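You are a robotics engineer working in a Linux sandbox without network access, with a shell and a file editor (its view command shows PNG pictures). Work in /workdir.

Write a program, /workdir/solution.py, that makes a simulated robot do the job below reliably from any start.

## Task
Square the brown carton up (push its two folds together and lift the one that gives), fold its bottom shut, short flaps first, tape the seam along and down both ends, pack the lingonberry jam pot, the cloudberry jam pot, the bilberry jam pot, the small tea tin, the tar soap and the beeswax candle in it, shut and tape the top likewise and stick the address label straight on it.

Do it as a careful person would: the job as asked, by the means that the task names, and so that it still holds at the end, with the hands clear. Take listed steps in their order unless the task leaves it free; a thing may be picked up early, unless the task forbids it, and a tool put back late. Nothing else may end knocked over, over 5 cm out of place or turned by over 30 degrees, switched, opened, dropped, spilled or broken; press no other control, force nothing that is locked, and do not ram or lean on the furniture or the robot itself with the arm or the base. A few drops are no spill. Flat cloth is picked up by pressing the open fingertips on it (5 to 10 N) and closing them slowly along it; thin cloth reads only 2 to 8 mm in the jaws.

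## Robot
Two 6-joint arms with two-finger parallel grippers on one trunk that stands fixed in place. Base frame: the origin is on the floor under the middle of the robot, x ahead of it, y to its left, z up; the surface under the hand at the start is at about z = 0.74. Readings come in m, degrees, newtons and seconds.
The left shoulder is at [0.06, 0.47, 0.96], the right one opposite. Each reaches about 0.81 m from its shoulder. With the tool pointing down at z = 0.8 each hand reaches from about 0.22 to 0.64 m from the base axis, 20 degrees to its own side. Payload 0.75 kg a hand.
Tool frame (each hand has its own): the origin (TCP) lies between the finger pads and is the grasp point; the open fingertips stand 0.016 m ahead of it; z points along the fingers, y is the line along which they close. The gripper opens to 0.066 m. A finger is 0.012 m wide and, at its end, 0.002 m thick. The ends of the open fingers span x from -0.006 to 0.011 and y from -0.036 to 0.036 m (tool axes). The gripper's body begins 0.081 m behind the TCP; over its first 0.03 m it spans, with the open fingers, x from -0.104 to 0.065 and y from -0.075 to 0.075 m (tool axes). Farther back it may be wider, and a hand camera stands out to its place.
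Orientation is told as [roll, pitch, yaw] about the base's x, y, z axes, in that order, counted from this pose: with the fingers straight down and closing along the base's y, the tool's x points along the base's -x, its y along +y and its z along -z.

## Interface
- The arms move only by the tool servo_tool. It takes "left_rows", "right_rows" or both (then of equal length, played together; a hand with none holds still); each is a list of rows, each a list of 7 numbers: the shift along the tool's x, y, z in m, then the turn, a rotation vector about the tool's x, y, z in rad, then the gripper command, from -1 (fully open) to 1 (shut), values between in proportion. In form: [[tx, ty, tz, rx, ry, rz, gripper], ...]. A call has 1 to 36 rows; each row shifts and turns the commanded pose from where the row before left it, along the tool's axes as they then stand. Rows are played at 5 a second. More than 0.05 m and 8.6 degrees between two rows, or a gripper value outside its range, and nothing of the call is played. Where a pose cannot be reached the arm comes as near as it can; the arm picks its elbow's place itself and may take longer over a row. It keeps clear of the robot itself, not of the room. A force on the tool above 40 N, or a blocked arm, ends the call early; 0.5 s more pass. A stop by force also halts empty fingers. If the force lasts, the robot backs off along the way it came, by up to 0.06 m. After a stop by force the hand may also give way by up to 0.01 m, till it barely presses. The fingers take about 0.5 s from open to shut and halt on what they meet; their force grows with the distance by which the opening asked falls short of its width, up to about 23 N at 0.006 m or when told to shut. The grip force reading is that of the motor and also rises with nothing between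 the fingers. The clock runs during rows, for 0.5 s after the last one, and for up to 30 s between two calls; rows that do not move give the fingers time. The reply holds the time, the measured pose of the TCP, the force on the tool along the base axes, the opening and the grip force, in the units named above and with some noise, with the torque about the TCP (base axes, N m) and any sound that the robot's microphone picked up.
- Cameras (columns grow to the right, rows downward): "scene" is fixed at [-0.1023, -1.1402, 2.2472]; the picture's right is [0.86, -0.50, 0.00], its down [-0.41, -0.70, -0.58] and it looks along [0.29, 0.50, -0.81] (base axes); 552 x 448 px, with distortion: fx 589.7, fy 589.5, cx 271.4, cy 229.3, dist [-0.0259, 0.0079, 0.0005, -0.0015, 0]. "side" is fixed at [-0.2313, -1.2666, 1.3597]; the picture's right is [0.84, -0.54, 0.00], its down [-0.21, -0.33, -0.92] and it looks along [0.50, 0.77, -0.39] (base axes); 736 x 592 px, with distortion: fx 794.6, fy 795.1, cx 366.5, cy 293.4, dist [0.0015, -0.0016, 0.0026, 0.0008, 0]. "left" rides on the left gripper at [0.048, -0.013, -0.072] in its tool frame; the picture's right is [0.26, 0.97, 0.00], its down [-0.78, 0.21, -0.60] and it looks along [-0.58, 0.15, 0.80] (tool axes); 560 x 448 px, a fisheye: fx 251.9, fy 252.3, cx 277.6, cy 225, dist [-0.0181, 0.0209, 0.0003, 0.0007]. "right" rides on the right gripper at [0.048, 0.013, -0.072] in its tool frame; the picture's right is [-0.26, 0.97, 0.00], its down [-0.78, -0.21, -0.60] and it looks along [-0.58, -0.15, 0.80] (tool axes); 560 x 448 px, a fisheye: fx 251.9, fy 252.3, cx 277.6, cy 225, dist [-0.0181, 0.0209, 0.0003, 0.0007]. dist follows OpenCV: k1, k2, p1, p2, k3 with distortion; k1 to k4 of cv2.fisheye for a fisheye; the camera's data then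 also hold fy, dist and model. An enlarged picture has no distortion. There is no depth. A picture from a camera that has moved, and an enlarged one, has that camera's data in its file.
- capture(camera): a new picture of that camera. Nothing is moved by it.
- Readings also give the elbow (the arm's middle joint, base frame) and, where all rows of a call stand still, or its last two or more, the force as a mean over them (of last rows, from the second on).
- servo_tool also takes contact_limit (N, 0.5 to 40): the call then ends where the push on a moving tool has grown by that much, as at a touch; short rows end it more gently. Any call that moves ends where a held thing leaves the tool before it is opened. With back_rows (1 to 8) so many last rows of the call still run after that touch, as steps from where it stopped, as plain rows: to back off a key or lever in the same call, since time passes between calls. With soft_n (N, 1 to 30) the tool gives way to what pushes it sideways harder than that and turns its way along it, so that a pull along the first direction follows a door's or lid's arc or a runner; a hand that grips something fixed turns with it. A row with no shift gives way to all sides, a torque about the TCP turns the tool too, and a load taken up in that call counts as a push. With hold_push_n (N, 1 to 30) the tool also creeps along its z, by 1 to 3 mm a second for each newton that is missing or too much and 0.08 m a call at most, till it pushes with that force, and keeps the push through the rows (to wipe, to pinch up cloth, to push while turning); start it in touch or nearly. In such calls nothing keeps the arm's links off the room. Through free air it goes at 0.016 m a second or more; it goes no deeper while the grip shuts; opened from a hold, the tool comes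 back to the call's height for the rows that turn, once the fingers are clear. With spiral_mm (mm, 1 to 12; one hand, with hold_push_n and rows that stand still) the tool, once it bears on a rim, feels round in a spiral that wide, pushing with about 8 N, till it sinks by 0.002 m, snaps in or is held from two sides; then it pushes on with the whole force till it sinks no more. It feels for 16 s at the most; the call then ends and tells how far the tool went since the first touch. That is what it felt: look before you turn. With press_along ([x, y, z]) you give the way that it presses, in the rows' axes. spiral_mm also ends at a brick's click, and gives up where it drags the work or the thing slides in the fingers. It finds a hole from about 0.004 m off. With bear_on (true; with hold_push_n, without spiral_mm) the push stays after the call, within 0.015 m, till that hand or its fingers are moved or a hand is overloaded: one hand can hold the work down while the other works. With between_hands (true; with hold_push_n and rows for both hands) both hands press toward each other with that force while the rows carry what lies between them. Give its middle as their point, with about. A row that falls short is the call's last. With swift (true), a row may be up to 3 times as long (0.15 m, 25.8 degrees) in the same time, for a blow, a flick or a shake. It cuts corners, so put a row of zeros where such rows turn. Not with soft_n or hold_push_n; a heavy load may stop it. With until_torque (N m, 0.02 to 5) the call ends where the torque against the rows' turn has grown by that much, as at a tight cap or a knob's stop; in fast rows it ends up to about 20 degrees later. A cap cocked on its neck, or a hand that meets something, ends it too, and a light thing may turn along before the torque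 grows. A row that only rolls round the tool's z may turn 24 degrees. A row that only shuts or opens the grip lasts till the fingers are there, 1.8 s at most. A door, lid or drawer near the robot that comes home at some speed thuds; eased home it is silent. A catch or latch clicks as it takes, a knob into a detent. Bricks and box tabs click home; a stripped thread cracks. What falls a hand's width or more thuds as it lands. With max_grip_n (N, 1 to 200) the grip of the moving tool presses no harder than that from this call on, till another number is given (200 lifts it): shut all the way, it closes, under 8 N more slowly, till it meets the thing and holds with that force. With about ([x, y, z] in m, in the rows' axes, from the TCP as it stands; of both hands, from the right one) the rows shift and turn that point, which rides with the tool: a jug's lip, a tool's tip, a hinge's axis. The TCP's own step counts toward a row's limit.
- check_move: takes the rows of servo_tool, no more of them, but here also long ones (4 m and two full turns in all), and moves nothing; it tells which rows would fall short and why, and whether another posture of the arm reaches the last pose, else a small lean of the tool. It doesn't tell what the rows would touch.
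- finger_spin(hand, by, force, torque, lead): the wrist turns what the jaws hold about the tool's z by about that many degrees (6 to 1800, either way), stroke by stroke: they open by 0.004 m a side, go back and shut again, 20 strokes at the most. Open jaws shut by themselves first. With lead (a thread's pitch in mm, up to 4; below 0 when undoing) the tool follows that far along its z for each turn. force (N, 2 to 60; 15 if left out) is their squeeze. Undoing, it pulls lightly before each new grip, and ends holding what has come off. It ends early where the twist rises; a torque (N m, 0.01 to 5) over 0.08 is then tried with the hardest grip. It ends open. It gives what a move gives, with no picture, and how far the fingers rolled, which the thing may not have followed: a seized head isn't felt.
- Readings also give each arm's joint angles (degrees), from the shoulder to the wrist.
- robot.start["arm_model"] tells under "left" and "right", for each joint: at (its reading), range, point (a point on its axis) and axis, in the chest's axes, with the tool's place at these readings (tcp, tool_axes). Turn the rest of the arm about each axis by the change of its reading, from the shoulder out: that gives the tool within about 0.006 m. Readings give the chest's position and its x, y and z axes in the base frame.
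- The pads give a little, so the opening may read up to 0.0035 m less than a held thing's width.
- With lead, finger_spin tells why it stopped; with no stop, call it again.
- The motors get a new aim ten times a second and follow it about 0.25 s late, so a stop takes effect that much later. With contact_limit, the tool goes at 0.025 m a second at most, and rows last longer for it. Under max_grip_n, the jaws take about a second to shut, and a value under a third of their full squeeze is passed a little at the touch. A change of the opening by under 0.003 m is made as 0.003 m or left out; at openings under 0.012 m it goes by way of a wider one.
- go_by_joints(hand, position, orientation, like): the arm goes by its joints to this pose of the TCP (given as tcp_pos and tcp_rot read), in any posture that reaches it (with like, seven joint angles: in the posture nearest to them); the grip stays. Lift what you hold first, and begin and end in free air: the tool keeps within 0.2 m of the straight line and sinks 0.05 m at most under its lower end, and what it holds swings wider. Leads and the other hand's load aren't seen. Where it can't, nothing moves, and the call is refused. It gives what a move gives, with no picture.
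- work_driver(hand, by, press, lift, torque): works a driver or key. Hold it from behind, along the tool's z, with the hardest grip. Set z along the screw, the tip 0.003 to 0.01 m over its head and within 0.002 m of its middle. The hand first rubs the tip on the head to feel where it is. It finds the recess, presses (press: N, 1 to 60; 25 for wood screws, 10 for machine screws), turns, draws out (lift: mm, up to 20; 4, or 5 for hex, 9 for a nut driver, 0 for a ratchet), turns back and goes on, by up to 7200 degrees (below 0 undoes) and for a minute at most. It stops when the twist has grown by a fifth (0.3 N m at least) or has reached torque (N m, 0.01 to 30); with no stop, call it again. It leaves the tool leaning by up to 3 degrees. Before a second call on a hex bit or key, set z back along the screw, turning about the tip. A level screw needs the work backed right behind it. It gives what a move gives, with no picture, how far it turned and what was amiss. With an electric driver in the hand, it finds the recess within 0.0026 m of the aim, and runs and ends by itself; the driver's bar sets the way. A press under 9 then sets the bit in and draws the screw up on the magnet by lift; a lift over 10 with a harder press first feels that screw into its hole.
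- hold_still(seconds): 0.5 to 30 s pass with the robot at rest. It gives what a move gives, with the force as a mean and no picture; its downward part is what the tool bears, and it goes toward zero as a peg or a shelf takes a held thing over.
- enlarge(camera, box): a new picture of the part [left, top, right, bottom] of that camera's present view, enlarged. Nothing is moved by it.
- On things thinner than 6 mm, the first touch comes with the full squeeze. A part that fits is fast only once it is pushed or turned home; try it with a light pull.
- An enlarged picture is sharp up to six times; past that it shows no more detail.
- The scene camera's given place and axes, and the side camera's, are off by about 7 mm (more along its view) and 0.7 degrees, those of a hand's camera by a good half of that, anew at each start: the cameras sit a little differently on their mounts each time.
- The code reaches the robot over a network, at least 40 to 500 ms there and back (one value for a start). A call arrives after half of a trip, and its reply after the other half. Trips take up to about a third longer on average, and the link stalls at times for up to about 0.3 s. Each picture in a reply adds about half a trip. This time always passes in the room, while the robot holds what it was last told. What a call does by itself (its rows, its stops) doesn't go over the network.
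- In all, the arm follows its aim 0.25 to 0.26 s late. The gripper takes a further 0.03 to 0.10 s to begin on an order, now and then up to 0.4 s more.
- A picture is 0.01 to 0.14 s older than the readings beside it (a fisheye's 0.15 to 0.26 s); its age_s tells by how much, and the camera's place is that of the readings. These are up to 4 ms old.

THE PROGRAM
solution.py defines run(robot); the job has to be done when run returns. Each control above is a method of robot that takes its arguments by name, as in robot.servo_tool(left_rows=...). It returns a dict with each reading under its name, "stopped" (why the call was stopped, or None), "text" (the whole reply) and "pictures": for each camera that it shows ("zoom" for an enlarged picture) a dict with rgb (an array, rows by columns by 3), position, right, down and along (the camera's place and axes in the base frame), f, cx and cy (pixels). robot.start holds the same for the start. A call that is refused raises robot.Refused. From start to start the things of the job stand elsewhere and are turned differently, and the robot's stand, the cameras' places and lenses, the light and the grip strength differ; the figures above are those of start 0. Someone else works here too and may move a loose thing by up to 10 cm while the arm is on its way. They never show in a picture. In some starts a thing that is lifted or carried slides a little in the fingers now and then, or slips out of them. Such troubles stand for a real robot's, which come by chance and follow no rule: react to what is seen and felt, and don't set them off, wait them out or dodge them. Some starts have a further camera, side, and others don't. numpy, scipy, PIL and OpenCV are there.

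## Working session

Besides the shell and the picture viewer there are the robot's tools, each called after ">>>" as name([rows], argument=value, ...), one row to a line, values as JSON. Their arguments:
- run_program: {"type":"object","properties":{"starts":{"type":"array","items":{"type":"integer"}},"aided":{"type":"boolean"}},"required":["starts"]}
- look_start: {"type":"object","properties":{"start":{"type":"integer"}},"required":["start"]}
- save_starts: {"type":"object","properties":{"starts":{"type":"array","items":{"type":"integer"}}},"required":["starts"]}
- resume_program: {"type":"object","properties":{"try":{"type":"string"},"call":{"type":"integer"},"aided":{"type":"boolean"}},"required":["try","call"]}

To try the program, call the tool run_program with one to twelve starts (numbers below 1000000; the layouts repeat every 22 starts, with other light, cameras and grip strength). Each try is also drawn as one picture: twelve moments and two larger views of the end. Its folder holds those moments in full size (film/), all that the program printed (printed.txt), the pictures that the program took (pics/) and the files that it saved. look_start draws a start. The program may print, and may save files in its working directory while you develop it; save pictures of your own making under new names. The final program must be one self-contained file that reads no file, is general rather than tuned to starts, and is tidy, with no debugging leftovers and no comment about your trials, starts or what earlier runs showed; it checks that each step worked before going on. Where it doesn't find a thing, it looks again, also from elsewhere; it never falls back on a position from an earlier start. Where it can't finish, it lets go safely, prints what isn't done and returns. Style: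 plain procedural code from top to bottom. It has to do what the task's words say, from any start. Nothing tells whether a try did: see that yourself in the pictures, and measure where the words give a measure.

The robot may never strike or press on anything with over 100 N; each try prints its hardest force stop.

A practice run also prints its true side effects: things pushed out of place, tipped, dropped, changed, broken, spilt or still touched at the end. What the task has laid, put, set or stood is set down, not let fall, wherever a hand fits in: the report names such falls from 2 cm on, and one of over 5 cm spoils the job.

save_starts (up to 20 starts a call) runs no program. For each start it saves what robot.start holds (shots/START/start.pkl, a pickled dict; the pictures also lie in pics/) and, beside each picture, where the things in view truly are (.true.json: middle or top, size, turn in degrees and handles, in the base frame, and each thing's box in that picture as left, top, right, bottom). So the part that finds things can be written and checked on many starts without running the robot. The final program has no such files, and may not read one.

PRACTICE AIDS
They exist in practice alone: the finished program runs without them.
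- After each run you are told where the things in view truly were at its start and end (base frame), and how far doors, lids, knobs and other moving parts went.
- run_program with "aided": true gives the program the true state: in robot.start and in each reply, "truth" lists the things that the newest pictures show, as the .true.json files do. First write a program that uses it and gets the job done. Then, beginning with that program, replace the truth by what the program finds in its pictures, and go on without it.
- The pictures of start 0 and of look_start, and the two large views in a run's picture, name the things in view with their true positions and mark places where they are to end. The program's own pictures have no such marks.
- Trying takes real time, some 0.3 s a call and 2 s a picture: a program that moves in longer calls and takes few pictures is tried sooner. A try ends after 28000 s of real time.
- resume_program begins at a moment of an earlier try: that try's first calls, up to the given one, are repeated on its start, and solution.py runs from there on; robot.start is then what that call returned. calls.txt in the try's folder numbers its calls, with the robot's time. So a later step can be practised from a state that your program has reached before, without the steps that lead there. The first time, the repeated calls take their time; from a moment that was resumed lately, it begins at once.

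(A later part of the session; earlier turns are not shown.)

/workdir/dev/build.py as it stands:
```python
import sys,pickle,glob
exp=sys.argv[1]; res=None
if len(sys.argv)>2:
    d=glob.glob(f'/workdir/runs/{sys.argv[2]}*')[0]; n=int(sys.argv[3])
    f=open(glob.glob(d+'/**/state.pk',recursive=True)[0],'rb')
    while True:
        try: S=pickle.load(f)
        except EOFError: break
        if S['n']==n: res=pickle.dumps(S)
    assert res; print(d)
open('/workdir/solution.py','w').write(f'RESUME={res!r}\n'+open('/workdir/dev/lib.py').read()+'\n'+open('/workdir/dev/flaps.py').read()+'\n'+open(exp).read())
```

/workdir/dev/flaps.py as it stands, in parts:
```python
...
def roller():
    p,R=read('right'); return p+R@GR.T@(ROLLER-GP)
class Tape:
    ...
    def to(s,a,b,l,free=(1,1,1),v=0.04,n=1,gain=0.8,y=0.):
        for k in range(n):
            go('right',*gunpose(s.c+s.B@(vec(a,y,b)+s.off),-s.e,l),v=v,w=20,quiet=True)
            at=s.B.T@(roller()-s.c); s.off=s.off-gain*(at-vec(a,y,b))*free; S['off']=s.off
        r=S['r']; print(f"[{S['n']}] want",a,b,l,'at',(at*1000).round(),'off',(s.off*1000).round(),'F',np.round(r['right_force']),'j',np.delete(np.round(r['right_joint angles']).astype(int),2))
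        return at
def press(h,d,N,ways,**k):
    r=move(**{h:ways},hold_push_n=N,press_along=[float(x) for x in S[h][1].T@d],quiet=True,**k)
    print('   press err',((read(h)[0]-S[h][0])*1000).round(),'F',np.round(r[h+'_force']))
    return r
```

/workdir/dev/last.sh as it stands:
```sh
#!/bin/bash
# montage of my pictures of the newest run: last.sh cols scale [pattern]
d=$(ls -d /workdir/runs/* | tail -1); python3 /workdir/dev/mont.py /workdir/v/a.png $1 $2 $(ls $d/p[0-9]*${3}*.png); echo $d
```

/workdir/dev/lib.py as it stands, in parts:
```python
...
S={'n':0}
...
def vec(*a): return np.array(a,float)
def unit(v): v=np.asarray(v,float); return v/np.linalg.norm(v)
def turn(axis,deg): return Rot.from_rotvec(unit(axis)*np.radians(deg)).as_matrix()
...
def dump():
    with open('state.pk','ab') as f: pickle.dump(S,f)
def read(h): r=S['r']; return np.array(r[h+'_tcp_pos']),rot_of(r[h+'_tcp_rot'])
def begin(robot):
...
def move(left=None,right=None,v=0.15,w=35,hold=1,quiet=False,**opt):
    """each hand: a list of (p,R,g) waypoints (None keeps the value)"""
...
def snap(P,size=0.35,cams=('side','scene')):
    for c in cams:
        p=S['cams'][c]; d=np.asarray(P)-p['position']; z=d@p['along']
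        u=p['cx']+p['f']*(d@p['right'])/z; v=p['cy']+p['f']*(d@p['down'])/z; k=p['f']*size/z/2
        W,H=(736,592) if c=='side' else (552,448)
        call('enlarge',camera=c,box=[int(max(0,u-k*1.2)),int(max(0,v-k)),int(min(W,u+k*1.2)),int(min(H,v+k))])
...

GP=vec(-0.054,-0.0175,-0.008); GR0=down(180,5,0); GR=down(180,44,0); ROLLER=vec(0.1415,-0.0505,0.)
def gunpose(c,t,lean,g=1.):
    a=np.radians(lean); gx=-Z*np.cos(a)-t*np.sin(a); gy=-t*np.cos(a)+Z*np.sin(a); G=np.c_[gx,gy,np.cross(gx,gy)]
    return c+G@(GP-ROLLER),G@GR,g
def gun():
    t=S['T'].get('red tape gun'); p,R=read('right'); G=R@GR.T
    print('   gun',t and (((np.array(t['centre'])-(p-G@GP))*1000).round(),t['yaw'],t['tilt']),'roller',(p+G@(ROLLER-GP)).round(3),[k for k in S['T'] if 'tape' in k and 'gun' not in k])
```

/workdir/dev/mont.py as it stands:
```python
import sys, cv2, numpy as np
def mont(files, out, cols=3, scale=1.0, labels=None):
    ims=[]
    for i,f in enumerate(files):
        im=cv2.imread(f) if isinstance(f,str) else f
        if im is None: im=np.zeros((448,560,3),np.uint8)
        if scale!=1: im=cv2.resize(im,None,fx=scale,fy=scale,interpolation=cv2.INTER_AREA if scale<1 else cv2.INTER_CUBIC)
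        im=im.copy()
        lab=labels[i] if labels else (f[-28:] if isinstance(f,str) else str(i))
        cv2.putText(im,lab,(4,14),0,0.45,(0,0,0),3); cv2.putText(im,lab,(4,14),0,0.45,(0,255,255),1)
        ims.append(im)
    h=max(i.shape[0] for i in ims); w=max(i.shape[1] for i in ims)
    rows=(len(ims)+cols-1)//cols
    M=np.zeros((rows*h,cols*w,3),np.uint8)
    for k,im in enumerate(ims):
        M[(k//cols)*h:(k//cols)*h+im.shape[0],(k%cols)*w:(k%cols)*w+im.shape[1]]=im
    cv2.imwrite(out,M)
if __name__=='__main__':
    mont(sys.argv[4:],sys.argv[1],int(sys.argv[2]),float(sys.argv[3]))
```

>>> resume_program(try="044_start11", call=136, aided=true)

```text
start 11: the program ran to its end; ended at 260 s after 20 calls; force stops 0; side effects: parcel back bottom is still touched; parcel gun is still touched; parcel front bottom is still touched; picture: runs/052_start11/film.png
truly, at the start (base frame, m): brown carton middle [0.463, -0.125, 0.742], turned -96.0 degrees; lingonberry jam pot middle [0.582, 0.04, 0.771], turned -177.0 degrees; brown carton inside top [0.422, -0.121, 0.818], turned -96.0 degrees; cloudberry jam pot middle [0.36, 0.078, 0.771], turned 178.0 degrees; bilberry jam pot middle [0.352, 0.171, 0.771], turned 70.0 degrees; small tea tin middle [0.45, 0.185, 0.774], turned -1.0 degrees; tar soap middle [0.494, 0.282, 0.753], turned -86.0 degrees; beeswax candle middle [0.452, 0.042, 0.769], turned -46.0 degrees; address label middle [0.625, 0.159, 0.815], turned -93.0 degrees; brown carton left bottom flap middle [0.384, -0.087, 0.748], turned to 0.0 degrees (shut 90.0, open 0.0); brown carton front bottom flap middle [0.378, -0.117, 0.742], turned to 0.0 degrees (shut 90.0, open 0.0); brown carton left wall middle [0.466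, -0.095, 0.748], turned to 2.0 degrees (shut 90.0, open 0.0); brown carton back bottom flap middle [0.363, -0.266, 0.751], turned to 0.0 degrees (shut 90.0, open 0.0); brown carton right bottom flap middle [0.364, -0.296, 0.744], turned to -0.0 degrees (shut 90.0, open 0.0); brown carton back wall middle [0.449, -0.274, 0.751], turned to 178.0 degrees (shut 90.0, open 0.0); brown carton right wall middle [0.446, -0.304, 0.744], turned to 2.0 degrees (shut 90.0, open 0.0)
truly, at the end (base frame, m): brown carton middle [0.374, 0.013, 0.864], turned 176.0 degrees; lingonberry jam pot middle [0.592, 0.039, 0.771], turned 179.0 degrees; brown carton inside top [0.368, -0.064, 0.906], turned 176.0 degrees; cloudberry jam pot middle [0.418, 0.371, 0.771], turned 176.0 degrees; bilberry jam pot middle [0.352, 0.171, 0.771], turned 70.0 degrees; small tea tin middle [0.45, 0.185, 0.774], turned -1.0 degrees; tar soap middle [0.494, 0.282, 0.753], turned -86.0 degrees; beeswax candle middle [0.331, 0.297, 0.769], turned -47.0 degrees; address label middle [0.625, 0.159, 0.815], turned -93.0 degrees; brown carton right bottom flap middle [0.296, -0.06, 0.908], turned to 90.0 degrees (shut 90.0, open 0.0); brown carton back bottom flap middle [0.359, -0.102, 0.912], turned to 90.3 degrees (shut 90.0, open 0.0); brown carton right wall middle [0.258, -0.056, 0.864], turned to 87.4 degrees (shut 90.0, open 0.0); red tape gun middle [0.464, -0.076, 1.099], turned -11.0 degrees; brown carton front bottom flap middle [0.371, -0.025, 0.913], turned to 89.0 degrees (shut 90.0, open 0.0); brown carton back wall middle [0.356, -0.14, 0.864], turned to 92.6 degrees (shut 90.0, open 0.0); brown carton left bottom flap middle [0.434, -0.067, 0.908], turned to 90.0 degrees (shut 90.0, open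 0.0)
truly, parts that move: brown carton left bottom flap turns from 90 (shut) to 0 (open) degrees: 0 at the start, 0 to 90 on the way, 90 at the end; brown carton front bottom flap turns from 90 (shut) to 0 (open) degrees: 0 at the start, 0 to 90.3 on the way, 89 at the end; brown carton left wall turns from 90 (shut) to 0 (open) degrees: 2 at the start, 2 to 87.8 on the way, 87.4 at the end; brown carton back bottom flap turns from 90 (shut) to 0 (open) degrees: 0 at the start, -1.1 to 90.3 on the way, 90.3 at the end; brown carton right bottom flap turns from 90 (shut) to 0 (open) degrees: -0 at the start, -0 to 90 on the way, 90 at the end; brown carton back wall turns from 90 (shut) to 0 (open) degrees: 178 at the start, 92.2 to 178 on the way, 92.6 at the end; brown carton right wall turns from 90 (shut) to 0 (open) degrees: 2 at the start, 2 to 87.5 on the way, 87.4 at the end; brown carton left top flap turns from 90 (shut) to 0 (open) degrees: 0.1 at the start, 0.1 to 0.1 on the way, 0.1 at the end
0 [-175. -175. -175. -176.]
2 [-177. -178. -178. -178.]
-2 [-173. -173. -173. -173.]
4 [-180. -180. -180. -180.]
-4 [-170. -171. -171. -171.]
[137] r p [ 0.443 -0.514  0.877] e [-6  2 -4] [ 0.3  1.  -0.2] F [-7  2  2] gap 0.066 j [  -6   12  111   -1   53 -171]
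[139] r p [ 0.446 -0.515  0.759] e [-5  3 -4] [0.2 0.8 0.3] F [-5  1  3] gap 0.066 j [  -6   28  115   -1   33 -171]
[142] r p [ 0.447 -0.516  0.759] e [-4  3 -4] [0.  0.8 0.8] F [-7  1  4] gap 0.022 j [  -6   28  115   -1   33 -171]
   gun (array([ 6., -1., -1.]), -16.0, 45) roller [ 0.58  -0.587  0.817] []
[147] r p [ 0.41  -0.312  1.111] e [  3  -3 -21] [-1.3  3.1 -0.3] F [ 4  0 -8] gap 0.0217 j [  4  -7  99  44  78 -91]
   gun (array([-1., -5., -7.]), -4.0, 90) roller [ 0.4   -0.324  0.913] []
[150] want 0.07 0.06 10 at [65. -5. 44.] off [0. 0. 0.] F [-12.  -9. -11.] j [ 38  17  59  29  68 -53]
[152] want 0.07 0.05 10 at [69. -2. 46.] off [ 3.  5. 15.] F [-10.  -9. -12.] j [ 38  19  57  28  69 -53]
   gun (array([ 1., -8., -8.]), -11.0, 89) roller [ 0.434 -0.07   0.96 ] []
  at [69. -2. 46.]
```

```bash
cd /workdir; dev/last.sh 4 0.7
```

```text
/workdir/runs/052_start11
```

View /workdir/v/a.png

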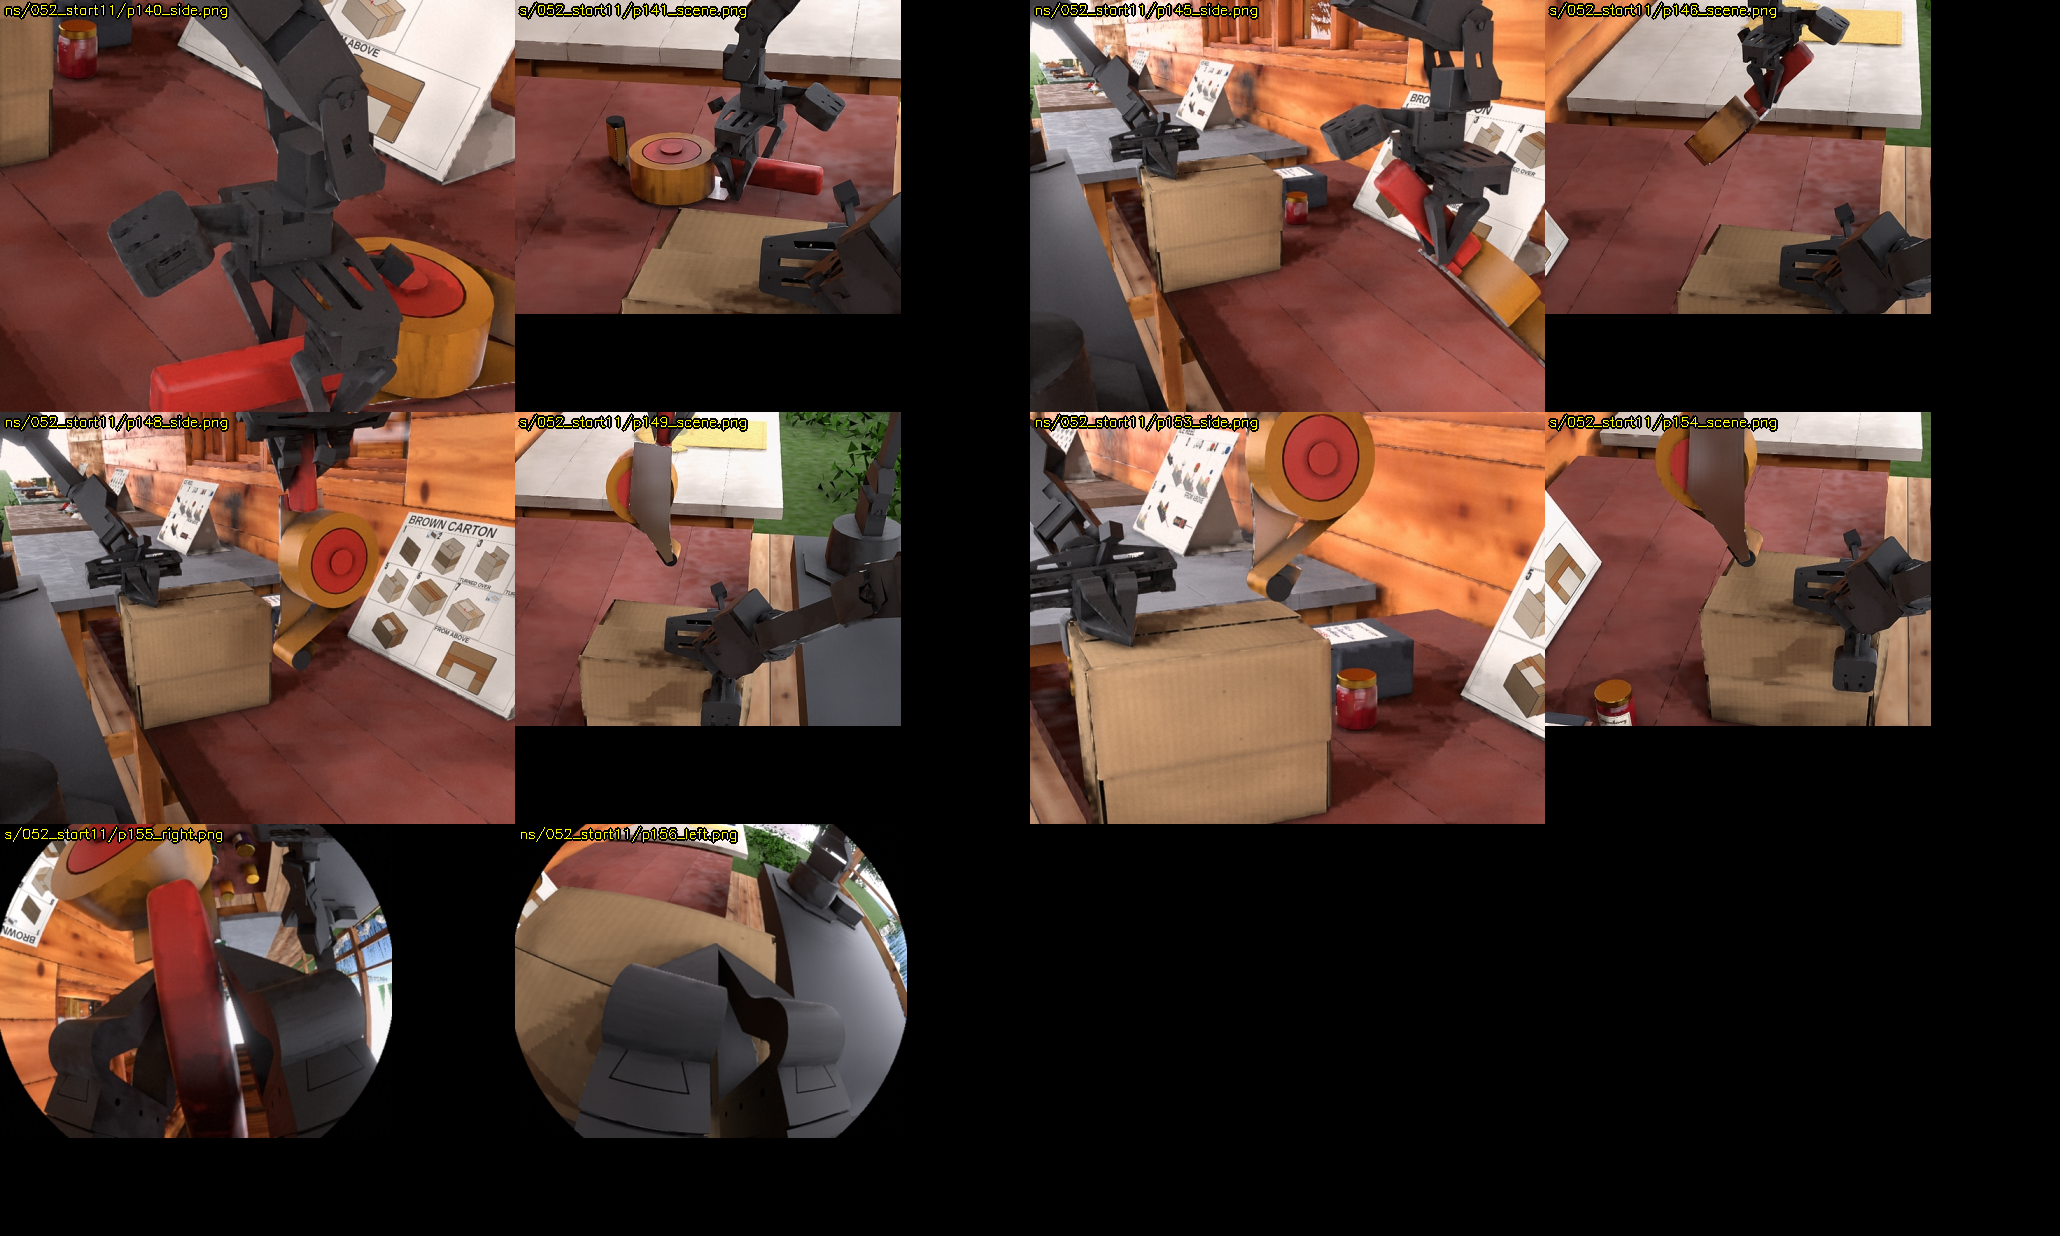

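```bash
cd /workdir
python3 - <<'E'
s=open('dev/lib.py').read()
s=s.replace("ROLLER=vec(0.1415,-0.0505,0.)","ROLLER=vec(0.1485,-0.0505,0.006)")
open('dev/lib.py','w').write(s)
s=open('dev/flaps.py').read()
s=s.replace("def press(h,d,N,ways,**k):","""    def at(s): return s.B.T@(roller()-s.c)
    def roll(s,d,pts,N=1,v=0.025,hold=1):
        \"\"\"pts: (da,db,lean) cumulative shifts of the commanded roller place\"\"\"
        p,R=S['right'][:2]; c=p+R@GR.T@(ROLLER-GP)
        ways=[gunpose(c+s.B@vec(a,0,b),-s.e,l) for a,b,l in pts]
        d=s.B@unit([d[0],0,d[1]])
        r=move(right=ways,hold_push_n=N,press_along=[float(x) for x in R.T@d],quiet=True,v=v,w=15,hold=hold)
        p,R=S['right'][:2]; s.off=s.B.T@(p+R@GR.T@(ROLLER-GP)-s.c)-s.at(); S['off']=s.off
        print(f"[{S['n']}] roll at",(s.at()*1000).round(),'F',np.round(r['right_force']),'gap',r['right_finger_gap'],'j',np.delete(np.round(r['right_joint angles']).astype(int),2))
def press(h,d,N,ways,**k):""")
open('dev/flaps.py','w').write(s)
E
cat > dev/e.py <<'E'
def run(robot):
    begin(robot)
    c=vec(0.365,-0.0635,0.914); e=turn(Z,-4)@X; f=np.cross(Z,e); T=Tape(c,e)
    def look(a=0.1,cams=('side',),s=0.15): snap(c+a*e,s,cams); gun()
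    T.to(0.125,0.02,9,(0,0,0)); T.to(0.135,-0.0,6,(0,0,0)); T.to(0.135,-0.032,3,n=2); look()
    T.roll((-1,0),[(0,0,3)],hold=10); look()
    T.roll((-1,0),[(0,0.018,5)]); look()
    T.roll((-1,0),[(0,-T.at()[2],8)]); look()
    T.roll((-1,-1),[(-0.012,0.012,10)]); look()
    T.roll((0,-1),[(-0.02,0,10)]); look()
    T.roll((0,-1),[(0.01-T.at()[0],0,10)],v=0.04); look(0.06,('side','scene'),0.2)
E
python3 dev/build.py dev/e.py 052 152; V=1 python3 dev/dry.py | grep -v "gun"
```

```text
/workdir/runs/052_start11
[153] want 0.125 0.02 9 at [128.   4.  31.] off [ 3.  4. 11.] F [-10.  -9. -12.] j [ 34  31  40  31  74 -55]
[154] want 0.135 -0.0 6 at [138.   4.  11.] off [ 3.  4. 11.] F [-10.  -9. -12.] j [ 32  37  33  33  78 -54]
[156] want 0.135 -0.032 3 at [136.   1. -30.] off [0. 0. 0.] F [-10.  -9. -12.] j [ 31  37  42  36  73 -58]
[158] roll at [136.   1. -30.] F [-10.  -9. -12.] gap 0.0217 j [ 31  37  42  36  73 -58]
[160] roll at [136.   1. -12.] F [-10.  -9. -12.] gap 0.0217 j [ 32  35  42  35  73 -57]
[162] roll at [136.   1.   0.] F [-10.  -9. -12.] gap 0.0217 j [ 33  31  46  33  70 -59]
[164] roll at [124.   1.  12.] F [-10.  -9. -12.] gap 0.0217 j [ 35  26  52  32  67 -59]
[166] roll at [104.   1.  12.] F [-10.  -9. -12.] gap 0.0217 j [ 36  22  59  32  64 -59]
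[168] roll at [10.  1. 12.] F [-10.  -9. -12.] gap 0.0217 j [ 45   7  80  28  54 -54]
dry ok 170
```

>>> resume_program(try="052_start11", call=152, aided=true)

```text
start 11: the program ran to its end; ended at 279 s after 18 calls; force stops 0; side effects: parcel back bottom is still touched; parcel gun is still touched; parcel front bottom is still touched; picture: runs/053_start11/film.png
truly, at the start (base frame, m): brown carton middle [0.463, -0.125, 0.742], turned -96.0 degrees; lingonberry jam pot middle [0.582, 0.04, 0.771], turned -177.0 degrees; brown carton inside top [0.422, -0.121, 0.818], turned -96.0 degrees; cloudberry jam pot middle [0.36, 0.078, 0.771], turned 178.0 degrees; bilberry jam pot middle [0.352, 0.171, 0.771], turned 70.0 degrees; small tea tin middle [0.45, 0.185, 0.774], turned -1.0 degrees; tar soap middle [0.494, 0.282, 0.753], turned -86.0 degrees; beeswax candle middle [0.452, 0.042, 0.769], turned -46.0 degrees; address label middle [0.625, 0.159, 0.815], turned -93.0 degrees; brown carton left bottom flap middle [0.384, -0.087, 0.748], turned to 0.0 degrees (shut 90.0, open 0.0); brown carton front bottom flap middle [0.378, -0.117, 0.742], turned to 0.0 degrees (shut 90.0, open 0.0); brown carton left wall middle [0.466, -0.095, 0.748], turned to 2.0 degrees (shut 90.0, open 0.0); brown carton back bottom flap middle [0.363, -0.266, 0.751], turned to 0.0 degrees (shut 90.0, open 0.0); brown carton right bottom flap middle [0.364, -0.296, 0.744], turned to -0.0 degrees (shut 90.0, open 0.0); brown carton back wall middle [0.449, -0.274, 0.751], turned to 178.0 degrees (shut 90.0, open 0.0); brown carton right wall middle [0.446, -0.304, 0.744], turned to 2.0 degrees (shut 90.0, open 0.0)
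truly, at the end (base frame, m): brown carton middle [0.374, 0.013, 0.864], turned 176.0 degrees; lingonberry jam pot middle [0.592, 0.039, 0.771], turned 179.0 degrees; brown carton inside top [0.368, -0.064, 0.906], turned 176.0 degrees; cloudberry jam pot middle [0.418, 0.371, 0.771], turned 176.0 degrees; bilberry jam pot middle [0.352, 0.171, 0.771], turned 70.0 degrees; small tea tin middle [0.45, 0.185, 0.774], turned -1.0 degrees; tar soap middle [0.494, 0.282, 0.753], turned -86.0 degrees; beeswax candle middle [0.331, 0.297, 0.769], turned -47.0 degrees; address label middle [0.625, 0.159, 0.815], turned -93.0 degrees; brown carton right bottom flap middle [0.296, -0.06, 0.908], turned to 90.0 degrees (shut 90.0, open 0.0); brown carton back bottom flap middle [0.359, -0.102, 0.912], turned to 90.3 degrees (shut 90.0, open 0.0); brown carton right wall middle [0.258, -0.056, 0.864], turned to 87.4 degrees (shut 90.0, open 0.0); red tape gun middle [0.408, -0.064, 1.075], turned -13.0 degrees; brown carton front bottom flap middle [0.371, -0.025, 0.913], turned to 89.0 degrees (shut 90.0, open 0.0); brown carton back wall middle [0.356, -0.14, 0.864], turned to 92.6 degrees (shut 90.0, open 0.0); brown carton left bottom flap middle [0.434, -0.067, 0.908], turned to 90.0 degrees (shut 90.0, open 0.0)
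truly, parts that move: brown carton left bottom flap turns from 90 (shut) to 0 (open) degrees: 0 at the start, 0 to 90 on the way, 90 at the end; brown carton front bottom flap turns from 90 (shut) to 0 (open) degrees: 0 at the start, 0 to 89 on the way, 89 at the end; brown carton left wall turns from 90 (shut) to 0 (open) degrees: 2 at the start, 2 to 2 on the way, 2 at the end; brown carton back bottom flap turns from 90 (shut) to 0 (open) degrees: 0 at the start, 0 to 90.3 on the way, 90.3 at the end; brown carton right bottom flap turns from 90 (shut) to 0 (open) degrees: -0 at the start, -0 to 90 on the way, 90 at the end; brown carton back wall turns from 90 (shut) to 0 (open) degrees: 178 at the start, 92.6 to 178 on the way, 92.6 at the end; brown carton right wall turns from 90 (shut) to 0 (open) degrees: 2 at the start, 2 to 87.4 on the way, 87.4 at the end; brown carton right top flap turns from 90 (shut) to 0 (open) degrees: -0.1 at the start, -0.1 to -0.1 on the way, -0.1 at the end
[153] want 0.125 0.02 9 at [122.  -1.  13.] off [ 3.  4. 11.] F [-16. -11. -14.] j [ 34  31  42  31  74 -54]
[154] want 0.135 -0.0 6 at [132.  -1.  -5.] off [ 3.  4. 11.] F [-7. -4. -6.] j [ 32  38  34  33  78 -53]
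[156] want 0.135 -0.032 3 at [135.   0. -34.] off [ 5.  3. 16.] F [-17. -10. -12.] j [ 31  41  33  35  78 -54]
   gun (array([-0., -8., -7.]), -53.0, 89) roller [ 0.5   -0.072  0.88 ] []
[158] roll at [123.  -7. -52.] F [24. 13.  1.] gap 0.0217 j [ 32  37  44  35  73 -57]
   gun (array([-1., -8., -7.]), -98.0, 88) roller [ 0.487 -0.079  0.862] []
[160] roll at [123. -10. -33.] F [21. 11.  1.] gap 0.0217 j [ 32  33  47  34  72 -58]
   gun (array([ 0., -8., -7.]), -38.0, 88) roller [ 0.487 -0.082  0.881] []
[162] roll at [117.  -9.   3.] F [18. 10.  2.] gap 0.0217 j [ 34  29  47  31  72 -56]
   gun (array([ 1., -8., -7.]), -18.0, 88) roller [ 0.481 -0.081  0.917] []
[164] roll at [86. -0. 14.] F [17. 12.  4.] gap 0.0217 j [ 38  24  53  29  70 -54]
   gun (array([ 2., -8., -7.]), -14.0, 88) roller [ 0.451 -0.07   0.928] []
[166] roll at [68. -1. 15.] F [16. 12.  3.] gap 0.0217 j [ 39  20  59  29  67 -53]
   gun (array([ 2., -9., -7.]), -14.0, 88) roller [ 0.432 -0.069  0.929] []
[168] roll at [10. -1. 15.] F [12. 12.  3.] gap 0.0217 j [ 45  11  73  26  60 -50]
   gun (array([ 3., -9., -7.]), -13.0, 88) roller [ 0.374 -0.065  0.929] []
```

```bash
cd /workdir; dev/last.sh 4 0.7
```

```text
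/workdir/runs/053_start11
```

View /workdir/v/a.png

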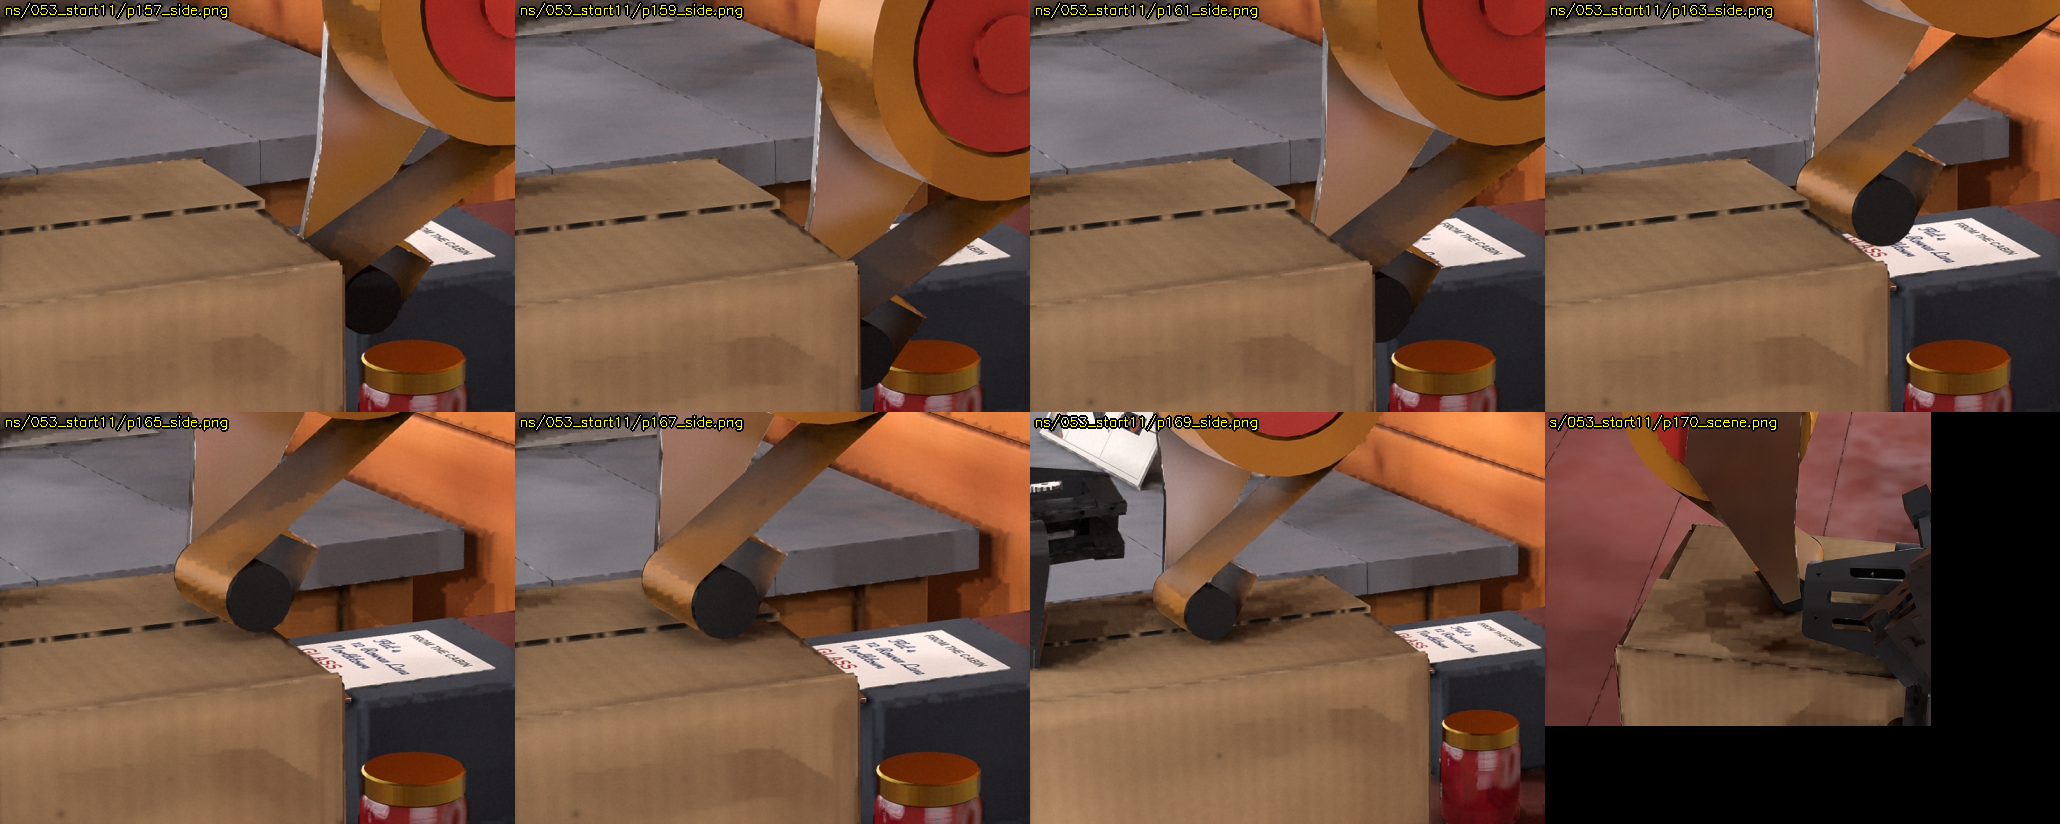

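```bash
cd /workdir; cat > dev/e.py <<'E'
def run(robot):
    begin(robot)
    c=vec(0.365,-0.0635,0.914); e=turn(Z,-4)@X; f=np.cross(Z,e); T=Tape(c,e)
    def look(a=0.1,cams=('side',),s=0.15): snap(c+a*e,s,cams); gun()
    T.roll((-1,0),[(0,0.012,3)],N=3,hold=12); look()
    T.roll((-1,0),[(0,0.01,3)],N=5,hold=6); look()
    T.roll((-1,0),[(0,-T.at()[2],8)],N=5); look()
    T.roll((-1,-1),[(-0.008,0.008,10)],N=5); look()
    T.roll((0,-1),[(-0.02,0,10)],N=5); look()
    T.roll((0,-1),[(0.01-T.at()[0],0,10)],v=0.04,N=5); look(0.06,('side','scene'),0.2)
E
python3 dev/build.py dev/e.py 053 156; V=1 python3 dev/dry.py | tail -1
```

```text
/workdir/runs/053_start11
[('run', 248), ('roll', 235), ('move', 43), ('track', 164)]
```

>>> resume_program(try="053_start11", call=156, aided=true)

```text
start 11: the program ran to its end; ended at 270 s after 2 calls; force stops 0; side effects: parcel back bottom is still touched; parcel gun is still touched; parcel front bottom is still touched; picture: runs/054_start11/film.png
truly, at the start (base frame, m): brown carton middle [0.463, -0.125, 0.742], turned -96.0 degrees; lingonberry jam pot middle [0.582, 0.04, 0.771], turned -177.0 degrees; brown carton inside top [0.422, -0.121, 0.818], turned -96.0 degrees; cloudberry jam pot middle [0.36, 0.078, 0.771], turned 178.0 degrees; bilberry jam pot middle [0.352, 0.171, 0.771], turned 70.0 degrees; small tea tin middle [0.45, 0.185, 0.774], turned -1.0 degrees; tar soap middle [0.494, 0.282, 0.753], turned -86.0 degrees; beeswax candle middle [0.452, 0.042, 0.769], turned -46.0 degrees; address label middle [0.625, 0.159, 0.815], turned -93.0 degrees; brown carton left bottom flap middle [0.384, -0.087, 0.748], turned to 0.0 degrees (shut 90.0, open 0.0); brown carton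 front bottom flap middle [0.378, -0.117, 0.742], turned to 0.0 degrees (shut 90.0, open 0.0); brown carton left wall middle [0.466, -0.095, 0.748], turned to 2.0 degrees (shut 90.0, open 0.0); brown carton back bottom flap middle [0.363, -0.266, 0.751], turned to 0.0 degrees (shut 90.0, open 0.0); brown carton right bottom flap middle [0.364, -0.296, 0.744], turned to -0.0 degrees (shut 90.0, open 0.0); brown carton back wall middle [0.449, -0.274, 0.751], turned to 178.0 degrees (shut 90.0, open 0.0); brown carton right wall middle [0.446, -0.304, 0.744], turned to 2.0 degrees (shut 90.0, open 0.0)
truly, at the end (base frame, m): brown carton middle [0.374, 0.013, 0.864], turned 176.0 degrees; lingonberry jam pot middle [0.592, 0.039, 0.771], turned 179.0 degrees; brown carton inside top [0.368, -0.064, 0.906], turned 176.0 degrees; cloudberry jam pot middle [0.418, 0.371, 0.771], turned 176.0 degrees; bilberry jam pot middle [0.352, 0.171, 0.771], turned 70.0 degrees; small tea tin middle [0.45, 0.185, 0.774], turned -1.0 degrees; tar soap middle [0.494, 0.282, 0.753], turned -86.0 degrees; beeswax candle middle [0.331, 0.297, 0.769], turned -47.0 degrees; address label middle [0.625, 0.159, 0.815], turned -93.0 degrees; brown carton right bottom flap middle [0.296, -0.06, 0.908], turned to 90.0 degrees (shut 90.0, open 0.0); brown carton back bottom flap middle [0.359, -0.102, 0.912], turned to 90.3 degrees (shut 90.0, open 0.0); brown carton right wall middle [0.258, -0.056, 0.864], turned to 87.4 degrees (shut 90.0, open 0.0); red tape gun middle [0.527, -0.082, 1.02], turned -31.0 degrees; brown carton front bottom flap middle [0.371, -0.025, 0.913], turned to 89.0 degrees (shut 90.0, open 0.0); brown carton back wall middle [0.356, -0.14, 0.864], turned to 92.6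 degrees (shut 90.0, open 0.0); brown carton left bottom flap middle [0.434, -0.067, 0.908], turned to 90.0 degrees (shut 90.0, open 0.0)
truly, parts that move: brown carton left bottom flap turns from 90 (shut) to 0 (open) degrees: 0 at the start, 0 to 90 on the way, 90 at the end; brown carton front bottom flap turns from 90 (shut) to 0 (open) degrees: 0 at the start, 0 to 89 on the way, 89 at the end; brown carton left wall turns from 90 (shut) to 0 (open) degrees: 2 at the start, 2 to 2 on the way, 2 at the end; brown carton back bottom flap turns from 90 (shut) to 0 (open) degrees: 0 at the start, 0 to 90.3 on the way, 90.3 at the end; brown carton right bottom flap turns from 90 (shut) to 0 (open) degrees: -0 at the start, -0 to 90 on the way, 90 at the end; brown carton back wall turns from 90 (shut) to 0 (open) degrees: 178 at the start, 92.6 to 178 on the way, 92.6 at the end; brown carton right wall turns from 90 (shut) to 0 (open) degrees: 2 at the start, 2 to 87.4 on the way, 87.4 at the end
[157] roll at [116. -12. -37.] F [23. 12.  2.] gap 0.0217 j [ 32  33  48  35  72 -58]
   gun (array([ 1., -8., -7.]), -31.0, 88) roller [ 0.48  -0.084  0.877] []
   BAD track right reach 0.601..0.606 min [ 30  42  14  34  81 -52] max [ 30  47  25  35  86 -48]
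```

```bash
cd /workdir; dev/last.sh 4 0.6
```

```text
/workdir/runs/054_start11
```

View /workdir/v/a.png

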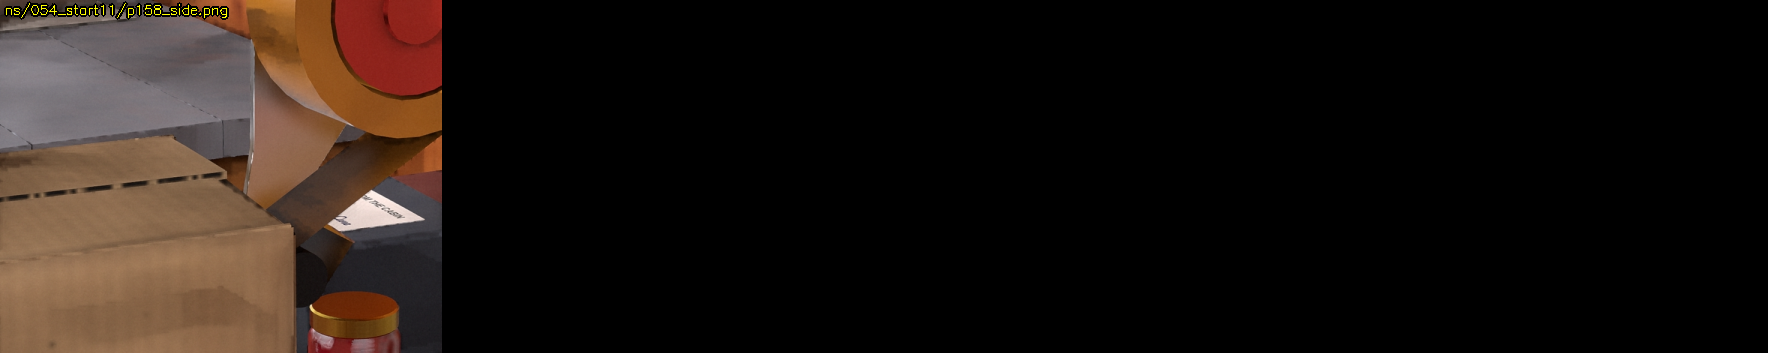

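```bash
cd /workdir; python3 - <<'E'
s=open('dev/flaps.py').read()
s=s.replace("p,R=S['right'][:2]; s.off=s.B.T@(p+R@GR.T@(ROLLER-GP)-s.c)-s.at(); S['off']=s.off","p,R=S['right'][:2]; S['right'][0]=roller()-R@GR.T@(ROLLER-GP); S['off']=s.off=np.zeros(3); dump()")
s=s.replace("        p,R=S['right'][:2]; c=p+R@GR.T@(ROLLER-GP)\n","        R=S['right'][1]; c=roller(); S['right'][0]=c-R@GR.T@(ROLLER-GP)\n")
open('dev/flaps.py','w').write(s)
s=open('dev/build.py').read()
open('dev/build.py','w').write(s)
E
sed -i 's/    T.roll((-1,0),\[(0,0.012,3)\],N=3,hold=12); look()//' dev/e.py
python3 dev/build.py dev/e.py 054 157; V=1 python3 dev/dry.py | tail -1
```

```text
/workdir/runs/054_start11
dry ok 168
```

>>> resume_program(try="054_start11", call=157, aided=true)

```text
start 11: the program ran to its end; ended at 280 s after 11 calls; force stops 0; side effects: parcel back bottom is still touched; parcel gun is still touched; parcel front bottom is still touched; picture: runs/055_start11/film.png
truly, at the start (base frame, m): brown carton middle [0.463, -0.125, 0.742], turned -96.0 degrees; lingonberry jam pot middle [0.582, 0.04, 0.771], turned -177.0 degrees; brown carton inside top [0.422, -0.121, 0.818], turned -96.0 degrees; cloudberry jam pot middle [0.36, 0.078, 0.771], turned 178.0 degrees; bilberry jam pot middle [0.352, 0.171, 0.771], turned 70.0 degrees; small tea tin middle [0.45, 0.185, 0.774], turned -1.0 degrees; tar soap middle [0.494, 0.282, 0.753], turned -86.0 degrees; beeswax candle middle [0.452, 0.042, 0.769], turned -46.0 degrees; address label middle [0.625, 0.159, 0.815], turned -93.0 degrees; brown carton left bottom flap middle [0.384, -0.087, 0.748], turned to 0.0 degrees (shut 90.0, open 0.0); brown carton front bottom flap middle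 [0.378, -0.117, 0.742], turned to 0.0 degrees (shut 90.0, open 0.0); brown carton left wall middle [0.466, -0.095, 0.748], turned to 2.0 degrees (shut 90.0, open 0.0); brown carton back bottom flap middle [0.363, -0.266, 0.751], turned to 0.0 degrees (shut 90.0, open 0.0); brown carton right bottom flap middle [0.364, -0.296, 0.744], turned to -0.0 degrees (shut 90.0, open 0.0); brown carton back wall middle [0.449, -0.274, 0.751], turned to 178.0 degrees (shut 90.0, open 0.0); brown carton right wall middle [0.446, -0.304, 0.744], turned to 2.0 degrees (shut 90.0, open 0.0)
truly, at the end (base frame, m): brown carton middle [0.369, 0.017, 0.864], turned 178.0 degrees; lingonberry jam pot middle [0.592, 0.039, 0.771], turned 179.0 degrees; brown carton inside top [0.366, -0.06, 0.906], turned 178.0 degrees; cloudberry jam pot middle [0.418, 0.371, 0.771], turned 176.0 degrees; bilberry jam pot middle [0.352, 0.171, 0.771], turned 70.0 degrees; small tea tin middle [0.45, 0.185, 0.774], turned -1.0 degrees; tar soap middle [0.494, 0.282, 0.753], turned -86.0 degrees; beeswax candle middle [0.331, 0.297, 0.769], turned -47.0 degrees; address label middle [0.625, 0.159, 0.815], turned -93.0 degrees; brown carton right bottom flap middle [0.294, -0.059, 0.908], turned to 90.0 degrees (shut 90.0, open 0.0); brown carton back bottom flap middle [0.358, -0.098, 0.912], turned to 90.3 degrees (shut 90.0, open 0.0); brown carton right wall middle [0.256, -0.056, 0.864], turned to 87.4 degrees (shut 90.0, open 0.0); red tape gun middle [0.407, -0.067, 1.074], turned -25.0 degrees; brown carton front bottom flap middle [0.367, -0.022, 0.913], turned to 88.9 degrees (shut 90.0, open 0.0); brown carton back wall middle [0.356, -0.137, 0.864], turned to 92.6 degrees (shut 90.0, open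 0.0); brown carton left bottom flap middle [0.431, -0.061, 0.908], turned to 90.0 degrees (shut 90.0, open 0.0)
truly, parts that move: brown carton left bottom flap turns from 90 (shut) to 0 (open) degrees: 0 at the start, 0 to 90 on the way, 90 at the end; brown carton front bottom flap turns from 90 (shut) to 0 (open) degrees: 0 at the start, 0 to 89 on the way, 88.9 at the end; brown carton left wall turns from 90 (shut) to 0 (open) degrees: 2 at the start, 2 to 2 on the way, 2 at the end; brown carton back bottom flap turns from 90 (shut) to 0 (open) degrees: 0 at the start, 0 to 90.3 on the way, 90.3 at the end; brown carton right bottom flap turns from 90 (shut) to 0 (open) degrees: -0 at the start, -0 to 90 on the way, 90 at the end; brown carton back wall turns from 90 (shut) to 0 (open) degrees: 178 at the start, 92.6 to 178 on the way, 92.6 at the end; brown carton right wall turns from 90 (shut) to 0 (open) degrees: 2 at the start, 2 to 87.4 on the way, 87.4 at the end
[158] roll at [105. -14. -27.] F [20.  9. -0.] gap 0.022 j [ 33  30  52  34  71 -58]
   gun (array([ 4., -8., -7.]), -16.0, 88) roller [ 0.469 -0.085  0.887] []
[160] roll at [ 95. -11.   7.] F [17.  9.  4.] gap 0.0223 j [ 36  23  57  30  68 -56]
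   gun (array([ 5., -8., -6.]), -12.0, 87) roller [ 0.459 -0.081  0.921] []
[162] roll at [63.  1. 13.] F [15. 10.  5.] gap 0.0217 j [ 40  18  63  29  64 -54]
   gun (array([  3., -11.,  -6.]), -27.0, 85) roller [ 0.428 -0.067  0.927] []
[164] roll at [45.  0. 13.] F [12. 10.  5.] gap 0.0217 j [ 41  14  68  28  61 -54]
   gun (array([  3., -11.,  -7.]), -24.0, 86) roller [ 0.41  -0.066  0.927] []
[166] roll at [11.  0. 13.] F [10.  9.  6.] gap 0.0217 j [ 45   9  76  26  57 -52]
   gun (array([  3., -11.,  -7.]), -25.0, 85) roller [ 0.376 -0.064  0.927] []
```

```bash
cd /workdir; dev/last.sh 3 0.7
```

```text
/workdir/runs/055_start11
```

View /workdir/v/a.png

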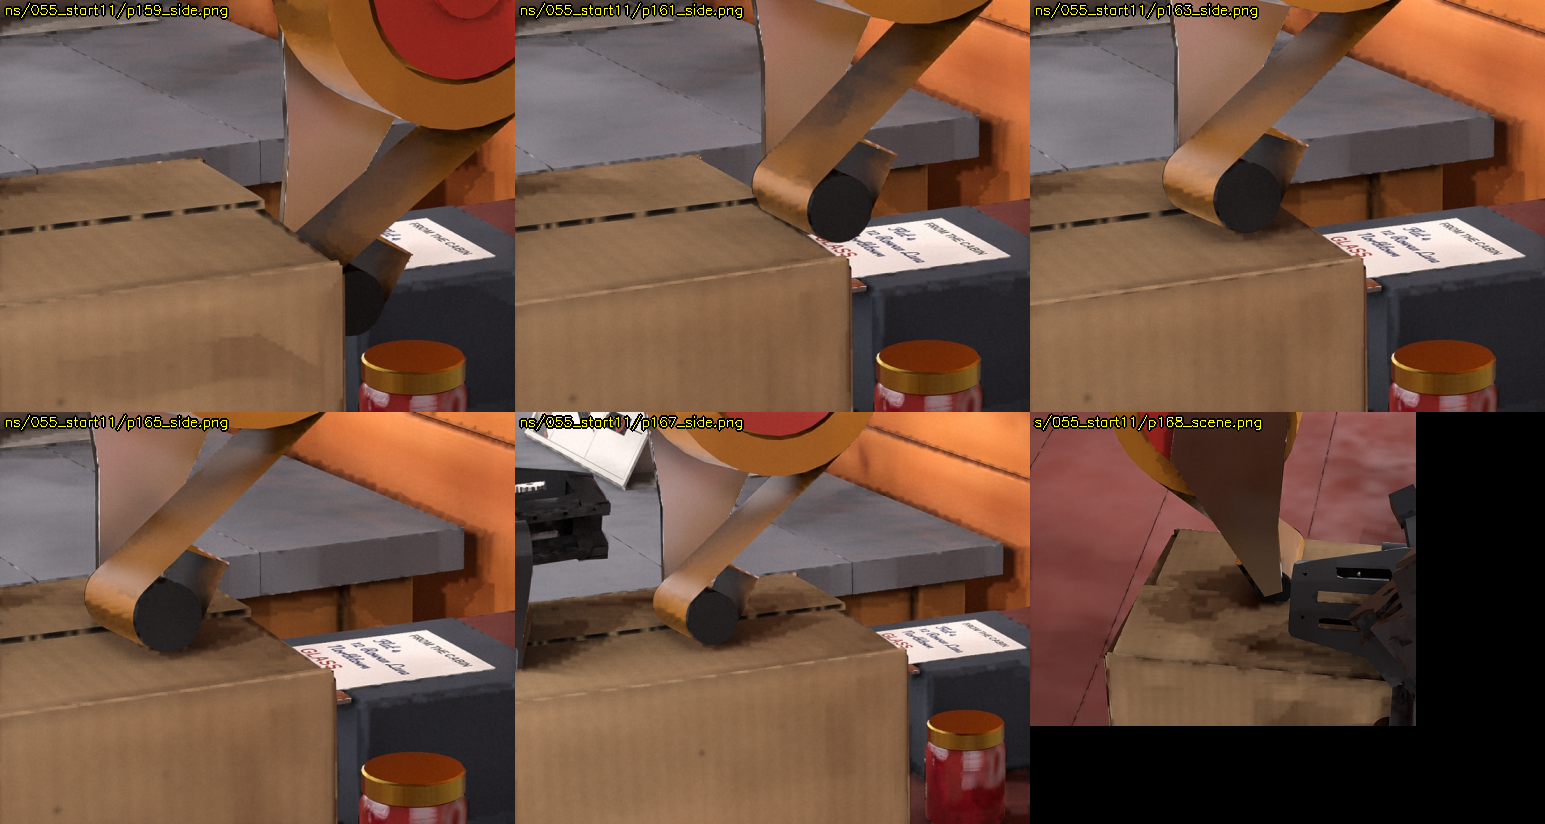

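```bash
cd /workdir
sed -i 's/GR=down(180,44,0)/GR=down(180,41,0)/' dev/lib.py
python3 - <<'E'
s=open('dev/flaps.py').read()
s=s.replace("    def roll(s,d,pts,N=1,v=0.025,hold=1):","""    def true(s):
        t=S['T'].get('red tape gun')
        if not t or 'DRY' in globals(): return 0.
        y=(vec(*t['centre'])-s.c)@s.f-0.1415*np.cos(np.radians(t['tilt']))
        print('   true lateral %.0f tilt %d'%(y*1000,t['tilt']),[round(v['now'],1) for k,v in S['T'].items() if k in('front bottom flap','back bottom flap')]); return y
    def roll(s,d,pts,N=1,v=0.025,hold=1,y=0.):""").replace("gunpose(c+s.B@vec(a,0,b),-s.e,l) for a,b,l in pts","gunpose(c+s.B@vec(a,y,b),-s.e,l) for a,b,l in pts")
open('dev/flaps.py','w').write(s)
E
cat > dev/e.py <<'E'
def run(robot):
    begin(robot)
    c=vec(0.365,-0.0635,0.914); e=turn(Z,-4)@X; f=np.cross(Z,e); T=Tape(c,e)
    def look(a=0.1,cams=('side',),s=0.15): snap(c+a*e+0.03*Z,s,cams); gun(); return T.true()
    T.to(0.128,-0.02,5,(0,0,0),y=0.008); y=look()
    T.roll((-1,0),[(0,0.005,5)],N=2,hold=12,y=-y); y=look()
    T.roll((-1,0),[(0,0.005,5)],N=4,hold=5,y=-y); y=look()
    T.roll((-1,0),[(0,-T.at()[2],8)],N=4,y=-y); y=look()
    T.roll((-1,-1),[(-0.008,0.008,10)],N=4,y=-y-0.005); y=look()
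    T.roll((0,-1),[(-0.02,0,10)],N=4,y=-y); y=look()
    T.roll((0,-1),[(0.01-T.at()[0],0,10)],v=0.04,N=4,y=-y); look(0.06,('side','scene'),0.2)
E
python3 dev/build.py dev/e.py 053 156; V=1 python3 dev/dry.py | tail -1
```

```text
/workdir/runs/053_start11
dry ok 171
```

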